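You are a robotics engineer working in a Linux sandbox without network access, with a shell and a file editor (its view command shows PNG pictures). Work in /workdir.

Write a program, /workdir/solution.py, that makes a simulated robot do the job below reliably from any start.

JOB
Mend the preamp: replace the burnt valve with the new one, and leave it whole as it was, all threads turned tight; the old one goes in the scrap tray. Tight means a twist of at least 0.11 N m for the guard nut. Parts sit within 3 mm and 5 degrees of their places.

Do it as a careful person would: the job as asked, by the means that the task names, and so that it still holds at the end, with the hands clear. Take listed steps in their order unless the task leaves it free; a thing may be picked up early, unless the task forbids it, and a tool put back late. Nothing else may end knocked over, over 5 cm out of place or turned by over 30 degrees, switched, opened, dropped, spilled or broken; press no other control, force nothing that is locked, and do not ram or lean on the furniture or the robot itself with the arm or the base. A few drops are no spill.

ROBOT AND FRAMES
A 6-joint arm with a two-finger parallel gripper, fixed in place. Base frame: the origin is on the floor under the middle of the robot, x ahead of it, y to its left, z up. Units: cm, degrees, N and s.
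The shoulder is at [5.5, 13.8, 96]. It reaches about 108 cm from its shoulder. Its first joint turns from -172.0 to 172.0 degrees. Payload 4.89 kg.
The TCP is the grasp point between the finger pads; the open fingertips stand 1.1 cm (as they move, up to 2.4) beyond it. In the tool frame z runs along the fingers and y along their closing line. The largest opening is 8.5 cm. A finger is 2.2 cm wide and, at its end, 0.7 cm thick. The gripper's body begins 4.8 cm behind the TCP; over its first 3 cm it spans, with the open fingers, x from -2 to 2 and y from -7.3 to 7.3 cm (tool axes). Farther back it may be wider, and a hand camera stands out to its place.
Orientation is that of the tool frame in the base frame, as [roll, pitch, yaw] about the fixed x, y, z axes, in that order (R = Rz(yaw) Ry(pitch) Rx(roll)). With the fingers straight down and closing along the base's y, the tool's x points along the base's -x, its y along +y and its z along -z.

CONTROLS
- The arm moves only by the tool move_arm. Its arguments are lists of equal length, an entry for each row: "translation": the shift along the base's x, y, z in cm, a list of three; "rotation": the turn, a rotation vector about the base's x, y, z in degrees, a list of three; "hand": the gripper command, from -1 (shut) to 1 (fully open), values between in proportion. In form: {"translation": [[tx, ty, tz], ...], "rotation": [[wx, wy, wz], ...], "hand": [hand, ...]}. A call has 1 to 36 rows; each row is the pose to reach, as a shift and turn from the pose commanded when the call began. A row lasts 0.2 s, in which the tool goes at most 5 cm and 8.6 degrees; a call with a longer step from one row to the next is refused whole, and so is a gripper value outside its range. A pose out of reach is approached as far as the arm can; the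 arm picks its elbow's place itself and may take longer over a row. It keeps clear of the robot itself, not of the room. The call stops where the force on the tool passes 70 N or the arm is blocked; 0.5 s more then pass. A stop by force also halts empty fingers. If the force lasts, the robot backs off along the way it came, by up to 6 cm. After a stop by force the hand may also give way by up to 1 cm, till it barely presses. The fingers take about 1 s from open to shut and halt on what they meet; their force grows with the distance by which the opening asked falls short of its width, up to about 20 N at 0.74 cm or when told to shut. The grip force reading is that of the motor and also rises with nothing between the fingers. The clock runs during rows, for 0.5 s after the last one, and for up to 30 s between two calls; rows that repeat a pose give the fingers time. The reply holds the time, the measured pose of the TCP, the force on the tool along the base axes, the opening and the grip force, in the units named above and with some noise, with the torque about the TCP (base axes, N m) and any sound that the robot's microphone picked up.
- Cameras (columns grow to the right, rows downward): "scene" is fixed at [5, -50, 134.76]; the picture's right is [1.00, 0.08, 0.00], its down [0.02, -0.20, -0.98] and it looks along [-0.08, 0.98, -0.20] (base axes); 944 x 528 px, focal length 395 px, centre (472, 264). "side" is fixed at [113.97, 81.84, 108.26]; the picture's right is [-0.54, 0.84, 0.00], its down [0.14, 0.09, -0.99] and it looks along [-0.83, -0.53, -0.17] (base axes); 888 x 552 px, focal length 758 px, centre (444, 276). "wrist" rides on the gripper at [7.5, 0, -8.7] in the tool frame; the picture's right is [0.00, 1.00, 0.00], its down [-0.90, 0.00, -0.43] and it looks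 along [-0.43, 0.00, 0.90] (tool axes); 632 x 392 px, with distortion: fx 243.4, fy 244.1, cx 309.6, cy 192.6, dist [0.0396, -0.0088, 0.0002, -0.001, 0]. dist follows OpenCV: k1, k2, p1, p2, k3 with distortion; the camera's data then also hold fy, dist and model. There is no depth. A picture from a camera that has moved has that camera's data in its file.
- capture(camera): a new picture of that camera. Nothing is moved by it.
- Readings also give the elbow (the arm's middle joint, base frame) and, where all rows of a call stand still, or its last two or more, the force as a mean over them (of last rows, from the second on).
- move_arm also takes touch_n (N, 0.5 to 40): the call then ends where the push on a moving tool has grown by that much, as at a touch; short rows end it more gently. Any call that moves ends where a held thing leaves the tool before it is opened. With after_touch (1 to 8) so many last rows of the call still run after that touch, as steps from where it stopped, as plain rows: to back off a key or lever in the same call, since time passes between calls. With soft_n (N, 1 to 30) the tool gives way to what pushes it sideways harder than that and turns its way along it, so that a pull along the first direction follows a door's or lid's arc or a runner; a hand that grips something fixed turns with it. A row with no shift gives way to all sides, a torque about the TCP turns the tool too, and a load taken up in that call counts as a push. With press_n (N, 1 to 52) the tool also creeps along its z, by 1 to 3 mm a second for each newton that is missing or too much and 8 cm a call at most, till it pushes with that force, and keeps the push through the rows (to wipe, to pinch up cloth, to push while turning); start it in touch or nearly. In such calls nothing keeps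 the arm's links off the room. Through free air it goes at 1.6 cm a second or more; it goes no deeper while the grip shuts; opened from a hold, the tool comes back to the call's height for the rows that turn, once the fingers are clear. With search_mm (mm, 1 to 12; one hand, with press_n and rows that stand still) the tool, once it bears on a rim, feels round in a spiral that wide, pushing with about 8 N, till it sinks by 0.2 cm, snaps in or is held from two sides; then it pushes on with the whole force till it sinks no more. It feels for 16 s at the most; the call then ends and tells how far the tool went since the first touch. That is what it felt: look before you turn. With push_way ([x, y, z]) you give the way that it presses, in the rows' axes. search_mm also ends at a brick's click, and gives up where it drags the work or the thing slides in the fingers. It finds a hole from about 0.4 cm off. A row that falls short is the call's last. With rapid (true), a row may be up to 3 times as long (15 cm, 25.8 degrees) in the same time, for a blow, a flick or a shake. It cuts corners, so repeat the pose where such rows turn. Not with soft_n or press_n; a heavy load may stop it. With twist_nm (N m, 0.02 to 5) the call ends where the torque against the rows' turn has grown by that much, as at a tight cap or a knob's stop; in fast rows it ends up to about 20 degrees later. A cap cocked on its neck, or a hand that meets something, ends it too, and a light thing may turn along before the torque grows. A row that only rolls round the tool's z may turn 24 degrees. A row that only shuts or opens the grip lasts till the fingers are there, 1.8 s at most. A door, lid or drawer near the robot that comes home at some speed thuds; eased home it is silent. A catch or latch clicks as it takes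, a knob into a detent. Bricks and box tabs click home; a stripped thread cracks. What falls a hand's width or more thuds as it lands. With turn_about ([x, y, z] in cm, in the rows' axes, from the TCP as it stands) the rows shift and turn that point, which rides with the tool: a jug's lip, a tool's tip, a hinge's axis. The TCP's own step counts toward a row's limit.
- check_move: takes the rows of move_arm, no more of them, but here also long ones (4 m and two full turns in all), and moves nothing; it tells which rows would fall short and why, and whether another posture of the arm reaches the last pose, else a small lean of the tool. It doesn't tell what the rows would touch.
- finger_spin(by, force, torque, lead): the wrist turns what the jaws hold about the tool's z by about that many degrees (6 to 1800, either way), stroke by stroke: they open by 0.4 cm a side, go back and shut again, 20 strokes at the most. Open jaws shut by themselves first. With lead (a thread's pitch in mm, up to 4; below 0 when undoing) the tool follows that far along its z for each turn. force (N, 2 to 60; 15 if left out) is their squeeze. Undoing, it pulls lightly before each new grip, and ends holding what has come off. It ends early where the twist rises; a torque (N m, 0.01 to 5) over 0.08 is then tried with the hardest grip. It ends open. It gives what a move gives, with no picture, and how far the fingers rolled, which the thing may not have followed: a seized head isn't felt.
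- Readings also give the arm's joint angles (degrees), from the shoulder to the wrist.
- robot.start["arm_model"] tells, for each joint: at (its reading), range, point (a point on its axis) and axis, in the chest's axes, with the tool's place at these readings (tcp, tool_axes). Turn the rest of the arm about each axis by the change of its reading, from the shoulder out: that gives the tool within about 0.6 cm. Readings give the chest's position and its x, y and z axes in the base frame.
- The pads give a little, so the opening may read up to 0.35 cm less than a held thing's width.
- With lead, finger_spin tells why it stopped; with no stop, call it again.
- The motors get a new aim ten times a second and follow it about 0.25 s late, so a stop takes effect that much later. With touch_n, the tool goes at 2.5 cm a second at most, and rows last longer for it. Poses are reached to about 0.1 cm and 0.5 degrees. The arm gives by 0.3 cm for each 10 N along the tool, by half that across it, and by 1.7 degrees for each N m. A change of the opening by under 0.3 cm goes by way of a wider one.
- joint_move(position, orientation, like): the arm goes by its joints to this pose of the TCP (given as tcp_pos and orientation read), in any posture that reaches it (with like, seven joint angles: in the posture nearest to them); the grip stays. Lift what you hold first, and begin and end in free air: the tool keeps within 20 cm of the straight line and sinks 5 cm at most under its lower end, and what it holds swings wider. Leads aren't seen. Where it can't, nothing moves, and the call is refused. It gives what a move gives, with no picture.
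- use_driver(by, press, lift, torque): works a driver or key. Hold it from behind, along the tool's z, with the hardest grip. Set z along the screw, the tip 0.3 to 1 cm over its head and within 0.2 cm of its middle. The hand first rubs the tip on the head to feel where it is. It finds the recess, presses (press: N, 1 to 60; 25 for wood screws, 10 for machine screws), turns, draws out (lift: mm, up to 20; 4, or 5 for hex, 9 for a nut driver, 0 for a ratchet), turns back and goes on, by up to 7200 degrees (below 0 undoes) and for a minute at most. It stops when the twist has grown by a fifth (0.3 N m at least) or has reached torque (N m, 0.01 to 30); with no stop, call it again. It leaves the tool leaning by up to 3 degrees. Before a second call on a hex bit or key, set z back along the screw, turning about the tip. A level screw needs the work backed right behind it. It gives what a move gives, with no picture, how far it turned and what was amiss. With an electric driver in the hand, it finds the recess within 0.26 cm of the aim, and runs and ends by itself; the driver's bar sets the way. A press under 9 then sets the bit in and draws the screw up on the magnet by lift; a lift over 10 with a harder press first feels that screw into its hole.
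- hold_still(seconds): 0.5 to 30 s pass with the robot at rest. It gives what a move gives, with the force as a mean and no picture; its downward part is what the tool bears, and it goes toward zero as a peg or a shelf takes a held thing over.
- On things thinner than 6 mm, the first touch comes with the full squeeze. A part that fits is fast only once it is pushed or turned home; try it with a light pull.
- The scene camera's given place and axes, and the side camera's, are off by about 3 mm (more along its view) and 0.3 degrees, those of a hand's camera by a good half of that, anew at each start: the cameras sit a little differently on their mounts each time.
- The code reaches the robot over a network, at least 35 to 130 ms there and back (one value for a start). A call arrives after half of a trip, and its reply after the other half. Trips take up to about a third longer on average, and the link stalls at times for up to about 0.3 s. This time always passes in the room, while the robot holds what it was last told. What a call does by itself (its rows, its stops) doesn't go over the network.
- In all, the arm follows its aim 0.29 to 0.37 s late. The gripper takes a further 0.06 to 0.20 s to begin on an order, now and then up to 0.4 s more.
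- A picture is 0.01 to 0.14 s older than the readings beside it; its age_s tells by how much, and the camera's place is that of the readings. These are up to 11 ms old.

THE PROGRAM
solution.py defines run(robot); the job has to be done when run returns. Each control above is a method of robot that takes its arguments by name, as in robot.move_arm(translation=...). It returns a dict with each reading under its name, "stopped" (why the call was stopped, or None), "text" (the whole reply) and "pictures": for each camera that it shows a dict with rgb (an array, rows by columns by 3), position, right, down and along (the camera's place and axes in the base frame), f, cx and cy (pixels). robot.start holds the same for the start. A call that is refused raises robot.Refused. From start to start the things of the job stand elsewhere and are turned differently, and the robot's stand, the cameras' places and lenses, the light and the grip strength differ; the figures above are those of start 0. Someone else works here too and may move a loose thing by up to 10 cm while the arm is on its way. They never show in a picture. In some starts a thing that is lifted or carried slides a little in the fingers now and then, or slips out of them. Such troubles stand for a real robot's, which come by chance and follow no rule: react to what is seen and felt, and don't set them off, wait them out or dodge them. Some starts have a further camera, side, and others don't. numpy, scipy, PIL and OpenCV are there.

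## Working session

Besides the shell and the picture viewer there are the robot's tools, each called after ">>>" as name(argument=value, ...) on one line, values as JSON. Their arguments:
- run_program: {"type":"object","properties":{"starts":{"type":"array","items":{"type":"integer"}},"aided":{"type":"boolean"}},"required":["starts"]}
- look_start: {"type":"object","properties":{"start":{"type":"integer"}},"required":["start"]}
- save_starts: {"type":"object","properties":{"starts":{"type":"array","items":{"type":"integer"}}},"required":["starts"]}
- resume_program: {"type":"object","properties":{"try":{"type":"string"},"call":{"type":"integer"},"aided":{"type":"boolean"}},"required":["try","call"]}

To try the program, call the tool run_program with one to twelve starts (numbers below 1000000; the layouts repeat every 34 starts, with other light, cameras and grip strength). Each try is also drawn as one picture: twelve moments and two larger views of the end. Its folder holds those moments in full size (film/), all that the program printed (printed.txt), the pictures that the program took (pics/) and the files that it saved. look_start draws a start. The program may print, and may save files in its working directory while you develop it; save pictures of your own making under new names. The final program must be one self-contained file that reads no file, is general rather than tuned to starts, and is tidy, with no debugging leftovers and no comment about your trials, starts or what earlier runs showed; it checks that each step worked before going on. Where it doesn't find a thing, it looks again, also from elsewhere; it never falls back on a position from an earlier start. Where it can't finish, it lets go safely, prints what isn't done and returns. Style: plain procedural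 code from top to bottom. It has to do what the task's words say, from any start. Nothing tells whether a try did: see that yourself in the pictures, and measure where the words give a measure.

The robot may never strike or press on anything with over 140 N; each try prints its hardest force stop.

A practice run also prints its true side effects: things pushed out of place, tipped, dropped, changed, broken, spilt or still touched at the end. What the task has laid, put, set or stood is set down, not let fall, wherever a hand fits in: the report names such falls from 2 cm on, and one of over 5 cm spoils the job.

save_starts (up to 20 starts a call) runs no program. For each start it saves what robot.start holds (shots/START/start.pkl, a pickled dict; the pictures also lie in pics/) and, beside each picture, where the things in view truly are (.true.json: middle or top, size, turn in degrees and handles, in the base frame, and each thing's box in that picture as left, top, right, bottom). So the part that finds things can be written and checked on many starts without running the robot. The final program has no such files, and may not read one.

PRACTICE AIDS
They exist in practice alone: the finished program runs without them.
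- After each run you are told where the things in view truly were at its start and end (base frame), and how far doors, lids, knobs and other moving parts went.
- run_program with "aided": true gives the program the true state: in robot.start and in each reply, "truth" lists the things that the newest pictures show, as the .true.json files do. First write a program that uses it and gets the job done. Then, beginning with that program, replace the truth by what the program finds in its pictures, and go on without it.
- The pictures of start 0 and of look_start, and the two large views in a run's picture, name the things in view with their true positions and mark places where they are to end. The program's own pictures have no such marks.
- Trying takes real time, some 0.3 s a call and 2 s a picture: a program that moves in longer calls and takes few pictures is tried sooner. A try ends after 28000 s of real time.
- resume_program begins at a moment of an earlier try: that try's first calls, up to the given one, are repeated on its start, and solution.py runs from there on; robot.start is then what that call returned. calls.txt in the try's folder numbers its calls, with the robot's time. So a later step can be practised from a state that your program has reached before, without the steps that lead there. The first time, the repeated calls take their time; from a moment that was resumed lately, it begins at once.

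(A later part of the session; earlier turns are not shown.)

```bash
cd /workdir && ls && wc -l src/* && cat src/10_head.py src/15_parts.py src/20_arm.py
```

```text
__pycache__
dev
e1.py
e2.py
e3.py
ed.py
fl.py
lab.py
mk.sh
mont.py
pics
runs
shots
sm.py
solution.py
src
src_026
src_029
src_030
src_031
src_033
src_034
src_035
src_036
start0
t1.py
t10.py
t11.py
t12.py
t13.py
t14.py
t15.py
t16.py
t17.py
t18.py
t19.py
t2.py
t20.py
t21.py
t22.py
t23.py
t24.py
t25.py
t26.py
t27.py
t28.py
t29.py
t3.py
t30.py
t31.py
t32.py
t33.py
t4.py
t5.py
t6.py
t7.py
t8.py
t9.py
tab.py
v.py
v2.py
v3.py
vis.py
   28 src/10_head.py
  165 src/15_parts.py
  197 src/20_arm.py
  133 src/30_see.py
   84 src/35_look.py
  253 src/40_find.py
  340 src/50_hold.py
  253 src/60_job.py
 1453 total
"""Replace the burnt valve of the preamp, working from the wrist camera and from touch.

Lengths are in cm and angles in degrees. A pose is [x, y, z of the foot, yaw].
"""
from functools import lru_cache
from itertools import permutations, product

import cv2
import numpy as np
from scipy.optimize import least_squares
from scipy.spatial.transform import Rotation

UP = np.array([0.0, 0.0, 1.0])
GIVE = np.array([0.015, 0.015, 0.03])   # how far the upright hand yields to one newton
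S = {}                  # the robot, its commanded pose, its last reading, its load and what is known of the bench
WHERE = {}              # the pose of each thing that stands on the bench
FITTED = set()          # the parts that are on the preamp
LIES = {}               # the way in which a part that has toppled lies
MOUNT = np.zeros(6)     # correction to the wrist camera's given place and axes


class GiveUp(Exception):
    """A step could not be done."""


class Lost(Exception):
    """The named part is not in the fingers, or not on its seat, when it should be."""


# ---------------------------------------------------------------- the things

CHASSIS_TOP, GUARD_TOP, STUD_TOP, NUT_TOP, STUD_X = 3.9, 10.5, 11.3, 11.7, 3.6
HOLE_SPACING, HOLDER_TOP, HOLDER_FLOOR, TRAY_FLOOR = 4.4, 1.2, 0.6, 0.4
# Shapes, each from its own foot. The preamp's origin is under its socket, the holder's under its valve.
# Box: x0, x1, y0, y1, z0, z1, edge radius, tint (1 if it is redder than its ground, -1 if less red).
# Round: x, y, radius, z0, z1, edge radius. Hole: x, y, radius, z. A screen is a box that takes up room but has no edges to go by.
SHAPES = {
    "chassis": dict(boxes=[(-11.99, 4.99, -3.99, 3.99, 0, CHASSIS_TOP, 0.25, 1)],
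                    rounds=[(0, 0, 1.13, CHASSIS_TOP, 4.7, 0.05)], holes=[(0, 0, 0.68, 4.68)],
                    screens=[(-11.6, -6.6, -2.7, 2.7, CHASSIS_TOP, 9)]),
    "stud": dict(rounds=[(0, 0, 0.2, CHASSIS_TOP, STUD_TOP, 0.05)]),
    "guard": dict(boxes=[(-4.6, 4.6, -2.4, 2.4, 0, 6.61, 0, -1)], holes=[(-STUD_X, 0, 0.28, 6.6), (STUD_X, 0, 0.28, 6.6)]),
    "nut": dict(rounds=[(0, 0, 0.82, 0, 1.2, 0.01)], holes=[(0, 0, 0.28, 1.2)]),
    "shield": dict(rounds=[(0, 0, 1.43, 0, 5.8, 0.1)], holes=[(0, 0, 0.49, 5.78)]),
    "valve": dict(rounds=[(0, 0, 1.05, 1, 4.6, 0.1)]),
    "holder": dict(boxes=[(-1.8, 6.2, -1.8, 1.8, 0, HOLDER_TOP, 0.02, -1)], holes=[(HOLE_SPACING, 0, 0.66, HOLDER_TOP)]),
    "spare": dict(screens=[(-1, 1, -1, 1, HOLDER_TOP, 5.8)]),
    "tray": dict(boxes=[(-4.75, 4.75, -3.75, 3.75, 0, 2.2, 0.1, -1)]),
}
# Where each part's foot belongs on the preamp: x, z.
SEATS = {"inner nut": (-STUD_X, GUARD_TOP), "outer nut": (STUD_X, GUARD_TOP), "guard": (0, CHASSIS_TOP),
         "shield": (0, CHASSIS_TOP), "burnt valve": (0, 4.1), "new valve": (0, 4.1)}
# From a part's foot: its width, the TCP's height in the grip and the height of the face that meets the preamp first.
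# From its seat: how high it stands when it is still free, when it has missed, and when it has gone on.
# Then how far aside its seat may be sought, the push that sends it home, the most pull, and the hand's most lean.
PARTS = {
    "nut": dict(width=1.7, grip=2.6, lead=0, free=1.6, missed=0.8, on=0.5, seek=0.3, push=3, pull=8, lean=4),
    "guard": dict(width=4.8, grip=5.9, lead=6.5, free=2, missed=1.1, on=0, seek=0.4, push=5, pull=15, lean=6),
    "shield": dict(width=2.9, grip=5.6, lead=0, free=6.2, missed=0.8, on=0, seek=0.13, push=5, pull=15, lean=6),
    "valve": dict(width=2.1, grip=4.9, lead=0, free=1.4, missed=0.6, on=0, seek=0.3, push=9, pull=30, lean=35),
}
# Ranges of log(red/green), log(green/blue) and log(green), each less that of the bench's wood.
COLOURS = {
    "red": ((0.15, 2), (-0.8, -0.1), (-3, -0.3)),
    "blue": ((-2, -0.5), (-2, -0.55), (-2, 0.3)),
    "pale": ((-0.28, -0.1), (-0.5, -0.22), (-0.5, 1)),
    "dark": ((-0.32, -0.1), (-0.65, -0.25), (-3, -0.55)),
    "steel": ((-0.38, -0.12), (-0.75, -0.27), (-2, 1)),
    "brass": ((-0.2, 0.25), (0.13, 2), (-2, 1)),
    "glass": ((-2, -0.07), (-2, -0.15), (-3, 2)),
    "smoky": ((0.1, 2), (-0.6, 0.5), (-5, -0.5)),
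    "murky": ((-2, 2), (-2, 2), (-5, -1.05)),
    "warm": ((-0.3, 2), (-0.5, 2), (-2.2, 2)),
    "wood": ((-0.09, 0.09), (-0.16, 0.12), (-1.0, 0.4)),
}
# The face by which a thing is spotted: colour, length, width, height, and its middle from the thing's origin.
LOOKS = {
    "preamp": ("red", 17, 8, CHASSIS_TOP, np.array([-3.5, 0, 0])),
    "guard": ("dark", 9.2, 4.8, 6.6, np.zeros(3)),
    "shield": ("steel", 2.9, 2.9, 5.8, np.zeros(3)),
    "nut": ("brass", 1.7, 1.7, 1.2, np.zeros(3)),
    "valve": ("glass", 2.1, 2.1, 4.6, np.zeros(3)),
    "holder": ("pale", 8, 3.6, HOLDER_TOP, np.array([HOLE_SPACING / 2, 0, 0])),
    "tray": ("blue", 9.5, 7.5, 1.6, np.zeros(3)),
}
# The ways in which a part can come to lie: its colour, length, width and height then, and the radius of its long edges.
TOPPLED = {
    "lying nut": ("brass", 1.2, 1.64, 1.64, 0.82),
    "lying shield": ("steel", 5.8, 2.86, 2.86, 1.43),
    "lying new valve": ("glass", 4.2, 2.1, 2.1, 1.05),
    "lying burnt valve": ("smoky", 3.6, 2.1, 2.1, 1.05),
    "lying guard": ("dark", 9.2, 6.6, 4.8, 0),
    "upended guard": ("dark", 6.6, 4.8, 9.2, 0),
    "inverted guard": ("murky", 9.2, 4.8, 6.6, 0),
    "inverted shield": ("steel", 2.9, 2.9, 5.8, 0),
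}
for way, (colour, length, width, height, radius) in TOPPLED.items():
    SHAPES[way] = dict(boxes=[(-length / 2, length / 2, -width / 2, width / 2, 0, height, radius, 0)])
    LOOKS[way] = (colour, length, width, height, np.zeros(3))
    PARTS[way] = dict(width=width, grip=max(2.6, height / 2 + 1.75, height - 0.7), lean=12)
SHAPES["inverted shield"] = SHAPES["shield"]


def kind(name):
    return LIES.get(name) or name.split()[-1]


def is_round(name):
    return LOOKS[kind(name)][1] == LOOKS[kind(name)][2]


def shape_of(name):
    """A thing's shape. The preamp's includes the parts that are on it; valve and shield, which have play, only as screens."""
    pieces = [(SHAPES.get(kind(name)), 0, 0)]
    if name == "holder" and S["stocked"]:
        pieces.append((SHAPES["spare"], 0, 0))
    if name == "preamp":
        pieces = [(SHAPES["chassis"], 0, 0), (SHAPES["stud"], -STUD_X, 0), (SHAPES["stud"], STUD_X, 0)]
        for part in sorted(FITTED):
            screen = dict(screens=[np.ravel(box, "F") for box in solids(shape_of(part))])
            pieces.append((screen if kind(part) in ("shield", "valve") else SHAPES[kind(part)], *SEATS[part]))
    whole = dict(boxes=[], rounds=[], holes=[], screens=[])
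    for piece, x, z in pieces:
        shifts = dict(boxes=(x, x, 0, 0, z, z, 0, 0), rounds=(x, 0, 0, z, z, 0), holes=(x, 0, 0, z), screens=(x, x, 0, 0, z, z))
        for form, items in piece.items():
            whole[form] += [np.add(item, shifts[form]) for item in items]
    return whole


def solids(shape):
    """Bounding boxes of a shape's pieces, as (low corner, high corner)."""
    boxes = [b[:6] for b in shape["boxes"]] + [(x - r, x + r, y - r, y + r, z0, z1) for x, y, r, z0, z1, _ in shape["rounds"]]
    return [(np.array(b[0::2]), np.array(b[1::2])) for b in boxes + shape["screens"]]


def placed(points, pose):
    return points @ spin_z(pose[3]).T + pose[:3]


def seat(name):
    """The pose at which a part belongs on the preamp, as seen, and corrected by where the socket was felt."""
    x, z = SEATS[name]
    return np.r_[placed(np.array([x, 0, z]), WHERE["preamp"]) + S["bias"], WHERE["preamp"][3]]


def hand_solids(narrow, wide):
    """The fingers, their links, the body, the camera and the wrist as boxes in the tool frame, over a range of openings."""
    boxes, tip = [], np.interp(narrow, (3, 5.5, 8.5), (2.4, 2, 1.2))
    for side in (-1, 1):
        boxes += [((-1.15, side * narrow / 2, tip - 3.8), (1.15, side * (wide / 2 + 0.9), tip)),
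                  ((-2, side * min(narrow / 2, 2.5), -4.8), (2, side * (wide / 2 + 3), tip - 3.8))]
    return boxes + [((-2, -7.3, -7.8), (2, 7.3, -4.8)), ((-4, -7.3, -14), (4, 7.3, -7.8)),
                    ((-6.5, -2.5, -14), (10, 2.5, -8)), ((-4, -4, -22), (4, 4, -14))]


@lru_cache
def hand_points(width):
    """Points all over the hand, in the tool frame, as it opens and shuts on this width."""
    points = []
    for box in hand_solids(width, width + 2):
        grid = np.array(list(product(*[np.linspace(a, b, int(abs(b - a)) + 2) for a, b in zip(*box)])))
        points.append(grid[((grid == box[0]) | (grid == box[1])).any(1)])
    return np.vstack(points)


def level_grid(centre, half, cell):
    """Points of a level square round the centre; rows follow y and columns x."""
    x, y = np.meshgrid(*[np.arange(-half, half + cell / 2, cell)] * 2)
    return np.dstack([x, y, 0 * x]) + centre


def bench_grid():
    return level_grid(S["middle"], 50, 0.5)


def on_map(values, points):
    """What a map over the bench's grid holds at these points."""
    return sample(values, ((points - S["middle"])[..., :2] + 50) / 0.5)


def height_map(margin):
    """A map of how high the known things stand over the bench, each widened by a margin."""
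    grid = bench_grid()
    tops = np.zeros(grid.shape[:2], np.float32)
    for name, pose in WHERE.items():
        local = ((grid - pose[:3]) @ spin_z(pose[3]))[..., :2]
        for low, high in solids(shape_of(name)):
            tops = np.maximum(tops, np.float32(high[2]) * ((local > low[:2] - margin) & (local < high[:2] + margin)).all(2))
    return tops


def radius_of(name):
    return max(np.linalg.norm(high[:2]) for _, high in solids(shape_of(name)))

# ---------------------------------------------------------------- the arm

def turn(vector):
    return Rotation.from_rotvec(vector, degrees=True).as_matrix()


def turn_vector(R):
    return Rotation.from_matrix(R).as_rotvec(degrees=True)


def spin_z(angle):
    c, s = np.cos(np.radians(angle)), np.sin(np.radians(angle))
    return np.array([[c, -s, 0], [s, c, 0], [0, 0, 1]])


def wrap(angle, period=360):
    return (angle + period / 2) % period - period / 2


def unit(v):
    return v / max(np.linalg.norm(v), 1e-9)


def pointing(yaw, lean=0.0):
    """Tool axes with the fingers down; a positive lean raises the camera."""
    return spin_z(yaw) @ np.diag([-1.0, 1.0, -1.0]) @ turn([0, lean, 0])


def measured():
    r = S["reading"]
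    return np.array(r["tcp_pos"], float), Rotation.from_euler("xyz", r["orientation"], degrees=True).as_matrix()


def note(reading):
    """Keep a reply, and take the measured pose as the commanded one. A valve snaps into the socket and pops out of it."""
    S["reading"] = reading
    heard = reading.get("heard") or ""
    if "pop" in heard or "snap" in heard:
        S["loose"] = heard.rfind("pop") > heard.rfind("snap")
    S["p"], S["R"] = measured()
    return reading


def learn_arm(start):
    """Link lengths from the arm's description."""
    model = start["arm_model"]
    point, axis = np.array(model["point"]), np.array(model["axis"])
    S["base"] = np.array(start["chest position"]) + point[0]
    S["span"] = sum(np.linalg.norm(np.cross(point[b] - point[a], axis[1])) for a, b in ((1, 3), (3, 4)))
    S["side"] = (point[6] - point[0]) @ axis[1]
    S["wrist"] = (point[4] - point[6]) @ axis[5]
    S["hand"] = (np.array(model["tcp"]) - point[5]) @ axis[6]


def posture(p, R):
    """Spare reach, first joint and last joint for a tool pose."""
    w = p - S["hand"] * R[:, 2] - S["base"]
    first = np.arctan2(w[1], w[0]) - np.arcsin(min(S["side"] / np.hypot(w[0], w[1]), 1))
    across = np.array([-np.sin(first), np.cos(first), 0])
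    back = unit(np.cross(across, R[:, 2]))
    spare = S["span"] - np.linalg.norm(w + S["wrist"] * back - S["side"] * across)
    return spare, np.degrees(first), np.degrees(np.arctan2(-back @ R[:, 1], back @ R[:, 0]))


def reachable(p, R, spare=0.5):
    left, _, last = posture(p, R)
    return left > spare and abs(last) < 168


def outward(p):
    return unit((p - S["base"]) * [1, 1, 0])


def within_reach(p, R):
    """The point, drawn toward the base as far as it lies out of reach."""
    while posture(p, R)[0] < 0.1:
        p = p - 0.05 * outward(p)
    return p


def tilt_and_yaw(p, R):
    """Split tool axes into a tilt and a yaw that the last joint can reach without passing its stop."""
    tilt = unit(np.cross(-UP, R[:, 2])) * np.degrees(np.arccos(np.clip(-R[2, 2], -1, 1)))
    level = turn(-tilt) @ R
    _, first, last = posture(p, R)
    return tilt, first - last + wrap(np.degrees(np.arctan2(-level[1, 0], -level[0, 0])) - first + last)


def send(poses, **stops):
    """One call of move_arm through these poses."""
    reading = S["robot"].move_arm(
        translation=[(p - S["p"]).tolist() for p, _ in poses],
        rotation=[turn_vector(R @ S["R"].T).tolist() for _, R in poses],
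        hand=[float(np.clip(S["width"] / 4.25 - 1, -1, 1))] * len(poses), **stops)
    note(reading)
    if not reading["stopped"] and np.linalg.norm(poses[-1][0] - S["p"]) < 0.6:
        S["p"], S["R"] = poses[-1]
    if S["load"] and reading["opening"] < PARTS[kind(S["load"])]["width"] - 0.6:
        name, S["load"] = S["load"], None
        raise Lost(name)
    return reading


def straight(p, R, step):
    """Poses along the straight way to a pose, one for each row."""
    p0, (tilt0, yaw0), (tilt1, yaw1) = S["p"], tilt_and_yaw(S["p"], S["R"]), tilt_and_yaw(p, R)
    angle = np.hypot(np.linalg.norm(tilt1 - tilt0), yaw1 - yaw0)
    n = int(np.ceil(max(np.linalg.norm(p - p0) / step, angle / 7.5, 1e-6)))
    return [(p0 + f * (p - p0), turn(tilt0 + f * (tilt1 - tilt0)) @ pointing(yaw0 + f * (yaw1 - yaw0))) for f in np.arange(1, n + 1) / n]


def follow(poses, rest=0, **stops):
    """Go through these poses and rest at the last; with touch_n, return whether something was touched on the way."""
    poses = [(within_reach(p, R), R) for p, R in poses + poses[-1:] * rest]
    turned = sum(np.linalg.norm(turn_vector(a[1] @ b[1].T)) for a, b in zip(poses, poses[1:]))
    rows = 20 if turned > 140 else 36
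    for k in range(0, len(poses), rows):
        reading = send(poses[k:k + rows], **stops)
        if reading["stopped"]:
            if "touch_n" in stops:
                return True
            raise GiveUp("the arm was stopped: " + reading["stopped"])
    return False


def move(p=None, R=None, step=3.5, rest=0, **stops):
    """Go straight to a pose; with touch_n, return whether something was touched on the way."""
    return follow(straight(S["p"] if p is None else np.array(p, float), S["R"] if R is None else R, step), rest, **stops)


def fingers(width):
    """Set the opening (0 grips) and return the opening that is reached."""
    S["width"] = width
    return send([(S["p"], S["R"])] * 3)["opening"]


def settle(point, R, offset=np.zeros(3), tolerance=0.04):
    """Bring a point of the tool frame to a place, trimming the command till the measured pose agrees."""
    move(point - R @ offset, R, step=1, rest=1)
    for _ in range(6):
        at, axes = measured()
        miss, twist = point - at - axes @ offset, turn_vector(R @ axes.T)
        if np.linalg.norm(miss[:2]) < tolerance and abs(miss[2]) < 0.12 and np.linalg.norm(twist) < 0.5:
            return
        trim = turn(0.5 * twist)
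        move(S["p"] + 0.7 * miss - (trim @ axes - axes) @ offset, trim @ S["R"], rest=1)


def load_depth():
    return S["foot"] @ S["upright"] @ -UP if S["load"] else 0


def safe_height():
    """Lowest height of the TCP at which the hand and its load pass over the preamp."""
    return S["bench"] + NUT_TOP + 1.2 + max(2.4, load_depth())


def rise():
    if S["p"][2] < safe_height() - 0.3:
        move([*S["p"][:2], safe_height()], step=1.5)


def carry(p, R, rest):
    """Take the load gently to the point above p, no higher than it takes to clear what is, or may be, below."""
    poses = [(S["p"], S["R"])] + straight(np.r_[p[:2], S["p"][2]], R, step=1)
    known = height_map(2)
    tops = np.where(known > 0, known, np.float32(NUT_TOP) * (1 - S["was bare"])).clip(1.3)
    sole = level_grid(-load_depth() * UP, radius_of(S["load"]), radius_of(S["load"]) / 2).reshape(-1, 3)
    need = []
    for at, axes in poses:
        points = np.vstack([hand_points(PARTS[kind(S["load"])]["width"]) @ axes.T, sole])
        need.append(min(safe_height(), S["bench"] + 1.2 + (on_map(tops, (within_reach(at, axes) + points)[None]) - points[:, 2]).max()))
    need = np.maximum(need, [S["p"][2]] + [0] * (len(poses) - 2) + [p[2]])
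    need = np.minimum(np.maximum.accumulate(need), np.maximum.accumulate(need[::-1])[::-1])
    need = (need - 1.5 * np.abs(np.subtract.outer(range(len(need)), range(len(need))))).max(1)
    lift = straight(np.r_[S["p"][:2], need[0]], S["R"], step=1.5)
    follow(lift + [(np.r_[at[:2], z], axes) for (at, axes), z in zip(poses[1:], need[1:])], rest)


def travel(p, R, rest=0):
    """Cross over to the point above p; the empty hand goes at a safe height."""
    if S["load"]:
        return carry(p, R, rest)
    rise()
    move([*p[:2], max(safe_height(), p[2])], R, rest=rest)


def descend(p, step=0.6, touch_n=4):
    """Go down to p, plumb as far as reach allows; whether something was touched on the way."""
    top = np.r_[p[:2], S["p"][2]]
    while top[2] > p[2] and posture(top, S["R"])[0] < 0.1:
        top[2] -= 0.25
    if top[2] < S["p"][2] and move(top, step=step, touch_n=touch_n):
        return True
    return move(p, step=step, touch_n=touch_n)
```

```bash
cd /workdir && cat src/30_see.py src/35_look.py
```

```text
# ---------------------------------------------------------------- measuring in pictures

def camera(pic):
    """Corrected place and axes of the camera that took a picture."""
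    R = np.array([pic["right"], pic["down"], pic["along"]]).T
    return pic["position"] + R @ MOUNT[:3], R @ turn(MOUNT[3:])


def project(pic, points):
    place, R = camera(pic)
    q = (points - place) @ R
    x, y = (q[..., k] / np.maximum(q[..., 2], 0.1) for k in (0, 1))
    k1, k2, p1, p2, k3 = pic["dist"]
    s = np.minimum(x * x + y * y, 4)
    gain = 1 + s * (k1 + s * (k2 + s * k3))
    return np.stack([pic["f"] * (x * gain + 2 * p1 * x * y + p2 * (s + 2 * x * x)) + pic["cx"],
                     pic["fy"] * (y * gain + 2 * p2 * x * y + p1 * (s + 2 * y * y)) + pic["cy"]], -1)


def ray(pic, uv):
    """Direction of sight through a pixel, scaled to drop by one."""
    xy = (np.array(uv) - [pic["cx"], pic["cy"]]) / [pic["f"], pic["fy"]]
    s = xy @ xy
    direction = camera(pic)[1] @ np.r_[xy / (1 + s * (pic["dist"][0] + s * pic["dist"][1])), 1]
    return direction / max(-direction[2], 0.05)


def sample(image, uv):
    flat = uv.reshape(len(uv), -1, 2).astype(np.float32)
    values = cv2.remap(image, flat[..., 0], flat[..., 1], cv2.INTER_LINEAR if image.ndim == 2 else cv2.INTER_CUBIC)
    return values.reshape(uv.shape[:-1] + image.shape[2:])


def eye_of(pic, pose):
    """The camera's place in a thing's own frame."""
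    return (camera(pic)[0] - pose[:3]) @ spin_z(pose[3])


def in_sight(shape, eye, points, owner):
    """Which points are hidden by no piece of the shape, other than the one that they lie on."""
    seen = np.ones(len(points), bool)
    for index, (low, high) in enumerate(solids(shape)):
        ends = (np.array([low - [0.1, 0.1, -0.1], high + [0.1, 0.1, -0.1]])[:, None] - points) / (eye - points + 1e-9)
        enter, leave = ends.min(0).max(1), ends.max(0).min(1)
        seen &= (owner == index) | (leave < np.maximum(enter, 0))
    return seen


def outline(shape, eye, feet=False):
    """Points, directions and tints of the edges that stand out when a shape is seen from the eye."""
    rims, pieces = [], []
    angle = np.arange(36) * np.pi / 18
    circle = np.stack([np.cos(angle), np.sin(angle), 0 * angle], 1)
    for x0, x1, y0, y1, z0, z1, radius, _ in shape["boxes"]:
        gap = min(0.25, (x1 - x0) / 10)
        xs, ys = (np.arange(low + 1.6 * gap, high - 1.4 * gap, gap) for low, high in ((x0, x1), (y0, y1)))
        rim = np.array([(x, y, z1, 0, n, 0, radius) for x in xs for y, n in ((y0, -1), (y1, 1))]
                       + [(x, y, z1, n, 0, 0, min(radius, 0.25)) for y in ys for x, n in ((x0, -1), (x1, 1))])
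        rims.append((rim[:, :3], rim[:, 3:6], z0, rim[:, 6:]))
    for x, y, r, z0, z1, radius in shape["rounds"]:
        rims.append(([x, y, z1] + r * circle, circle, z0, radius))
    for index, (points, normals, z0, radius) in enumerate(rims):
        facing = ((eye - points) * normals).sum(1)
        sight = (eye[2] - points[:, 2:]) * normals - facing[:, None] * UP
        rounded = points + radius * (sight / np.linalg.norm(sight, axis=1, keepdims=True) - normals - UP)
        pieces.append((index, rounded[facing < 0], normals[facing < 0]))
        if feet:
            pieces.append((index, (points * [1, 1, 0] + z0 * UP)[facing > 0], normals[facing > 0]))
    pieces += [(-1, [x, y, z] + r * circle[::3], circle[::3]) for x, y, r, z in shape["holes"]]
    owner = np.concatenate([np.full(len(points), index) for index, points, _ in pieces])
    points, normals = (np.vstack([piece[k] for piece in pieces]) for k in (1, 2))
    seen = in_sight(shape, eye, points, owner)
    tints = np.array([box[7] for box in shape["boxes"]] + [0] * (len(shape["rounds"]) + 1))
    return points[seen], np.cross(UP, normals[seen]), tints[owner[seen]]


def edges(pic, points, directions, tints, reach):
    """For each model point: the nearest clear edge in the picture, its normal and a weight. Shadows count for little."""
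    uv = project(pic, points)
    along = project(pic, points + 0.01 * directions) - uv
    along /= np.linalg.norm(along, axis=1, keepdims=True) + 1e-9
    normal = along[:, ::-1] * [1, -1]
    offset = np.arange(-reach - 1, reach + 1.01, 0.25)
    grid = uv[:, None, None] + offset[:, None, None] * normal[:, None, None] + np.array([[-1.2], [0], [1.2]]) * along[:, None, None]
    light = sample(pic["light"], grid).mean(2)
    change = light[:, 4:] - light[:, :-4]
    change = np.linalg.norm(change - 0.75 * (change @ pic["hue"])[..., None] * pic["hue"], axis=2)
    change *= 250 / (np.linalg.norm(light, axis=2).mean(1, keepdims=True) + 0.005) ** 0.55
    before, peak, after, offset = change[:, :-2], change[:, 1:-1], change[:, 2:], offset[3:-3]
    redness = sample(pic["tones"], grid).mean(2)[..., 0]
    valid = (peak >= before) & (peak > after) & (tints[:, None] * (redness[:, 6:] - redness[:, :-6]) >= 0)
    merit = np.where(valid, np.sqrt(peak), 0) * np.exp(-0.5 * (offset / reach) ** 2)
    best = np.arange(len(uv)), merit.argmax(1)
    a, b, c = before[best], peak[best], after[best]
    shift = offset[best[1]] + 0.125 * np.clip((a - c) / np.minimum(a - 2 * b + c, -1e-6), -2, 2)
    return uv + shift[:, None] * normal, normal, np.clip((b - 2) / 4, 0, 1) * (merit[best] > 0)


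def fit(pics, shape, pose, free=(0, 1, 3), reaches=(5, 3, 2, 1.5), mount=False, feet=False):
    """Fit a shape's pose, and the camera's mounting if asked, to the pictures.

    Also gives a merit: the geometric mean of the shares of lengthwise and of crosswise edges that are met.
    """
    pose, free = np.array(pose, float), list(free)
    for reach in reaches:
        found, lengthwise = [], []
        for pic in pics:
            points, directions, tints = outline(shape, eye_of(pic, pose), feet)
            clear = sample(pic["clear"], project(pic, placed(points, pose))[None])[0] > 0
            if clear.any():
                lengthwise += list(np.abs(directions[clear, 0]) > 0.7)
                points, directions = points[clear], directions[clear] @ spin_z(pose[3]).T
                found.append((pic, points, *edges(pic, placed(points, pose), directions, tints[clear], reach)))
        if len(lengthwise) < 12:
            return pose, 0.0
        weight = np.concatenate([item[4] for item in found])

        def misses(values):
            pose[free] = values[:len(free)]
            if mount:
                MOUNT[:] = values[len(free):]
            return np.concatenate([((project(pic, placed(points, pose)) - uv) * normal).sum(1) for pic, points, uv, normal, _ in found])

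        start = np.r_[pose[free], MOUNT if mount else []]
        rest = np.r_[pose[free], np.zeros(6 * mount)]
        solution = least_squares(lambda change: np.r_[weight * misses(start + change), 0.5 * (start + change - rest)],
                                 0 * start, loss="cauchy", f_scale=reach / 4, max_nfev=8)
        left = misses(start + solution.x)
    S["dbg"] = found, left
    met, lengthwise = weight * (np.abs(left) < 0.7), np.array(lengthwise)
    return pose, np.sqrt(np.prod([np.r_[met[way], met.mean()].mean() for way in (lengthwise, ~lengthwise)]))


# ---------------------------------------------------------------- taking pictures

def corners(low, high):
    return np.array(list(product(*zip(low, high))), float)


def develop(pic, clear):
    """Add to a picture its linear light, its tones against the bench's wood, and the mask of what is in clear view."""
    rgb = pic["rgb"].astype(np.float32) + 4
    red, green, blue = np.log(cv2.GaussianBlur(rgb, (0, 0), 0.8)).transpose(2, 0, 1)
    tones = np.dstack([red - green, green - blue, green])
    wood = (clear > 0) & (np.abs(tones[..., 0] - 0.26) < 0.18) & (np.abs(tones[..., 1] - 0.58) < 0.3)
    if wood.sum() > 2000:
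        S["wood"] = np.median(tones[wood & (green >= np.median(green[wood]))], 0)
    hue = unit(np.exp(2.2 * np.array([S["wood"][0], 0, -S["wood"][1]])))
    return dict(pic, clear=clear, tones=tones - S["wood"], hue=hue, light=cv2.GaussianBlur((rgb / 255) ** 2.2, (0, 0), 0.6))


def coloured(pic, colour):
    low, high = np.array(COLOURS[colour]).T
    return (((pic["tones"] > low) & (pic["tones"] < high)).all(2) & (pic["clear"] > 0)).astype(np.float32)


def bare_bench(pic):
    """A map of where a picture shows plain wood."""
    shade = cv2.GaussianBlur(np.log(pic["rgb"][..., 1].astype(np.float32) + 4), (0, 0), 0.7)
    dy, dx = np.gradient(shade)
    xx, xy, yy = (cv2.GaussianBlur(term, (0, 0), 3) for term in (dx * dx, dx * dy, dy * dy))
    speckle = np.sqrt(np.maximum((xx + yy) / 2 - np.hypot((xx - yy) / 2, xy), 0))
    plain = cv2.medianBlur((coloured(pic, "wood") * (speckle < 0.008)).astype(np.uint8), 5)
    return sample(plain, project(pic, bench_grid()))


def look(wanted=None):
    """A picture from the wrist, with a mask over the hand, its load and the things that may hide the wanted one."""
    pic = S["robot"].capture(camera="wrist")["pictures"]["wrist"]
    (at, axes), opening = measured(), S["reading"]["opening"]
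    hulls = [at + corners(*box) @ axes.T for box in hand_solids(opening, opening)[:5]]
    if S["load"] not in (None, wanted):
        hulls += [at + (S["foot"] + corners(*box) @ S["upright"].T) @ axes.T for box in solids(shape_of(S["load"]))]
    if wanted is None or wanted not in ("preamp", S["load"]):
        hulls += [placed(corners(*box), WHERE[name]) for name in set(WHERE) - {wanted} for box in solids(shape_of(name))]
    clear = np.ones(pic["rgb"].shape[:2], np.uint8)
    for hull in hulls:
        cv2.fillConvexPoly(clear, cv2.convexHull(np.clip(project(pic, hull), -5000, 5000).astype(np.int32)), 0)
    pic = develop(pic, cv2.erode(clear, np.ones((7, 7)), borderValue=0))
    if "middle" in S:
        S["was bare"] = np.maximum(S["was bare"], cv2.dilate(bare_bench(pic), np.ones((3, 3))))
    return pic


def viewpoint(target, yaws, ahead, height):
    """The tool pose that puts the target that far to the camera's side, at the first of the yaws that reach allows."""
    choices = []
    for rank, yaw in enumerate(yaws):
        R = pointing(yaw)
        wish = np.r_[target[:2], max(safe_height(), S["bench"] + height)] - ahead * R[:, 0]
        p = within_reach(wish + 0.3 * outward(wish), R) - 0.3 * outward(wish)
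        off = (wish - p) @ R
        choices.append((0.4 * rank + abs(off[0]) + 0.3 * abs(off[1]) + 100 * (not reachable(p, R, 0)), rank, p, R))
    return min(choices)[2:]


def look_at(name, target, yaws, ahead=7.5, height=0.0):
    travel(*viewpoint(target, yaws, ahead, height), rest=2)
    return look(name)


def heading():
    """The tool's present yaw, followed by ever more different ones."""
    return tilt_and_yaw(S["p"], S["R"])[1] + np.array([0, 30, -30, 60, -60, 90, -90, 120, -120, 150, -150, 180])


def look_outs(name):
    """Pictures of the bench from high up, from one place after another."""
    if not S["load"] and S["width"] < 8.5:
        fingers(8.5)
    for bearing, distance in ((35, 76), (15, 70), (55, 70), (35, 60), (45, 80), (-10, 66)):
        place = S["base"] + spin_z(bearing) @ [distance, 0, 14]
        move([*S["p"][:2], max(S["p"][2], place[2] - 8)], step=2.5)
        move(place, pointing(bearing), rest=2)
        yield look(name)
```

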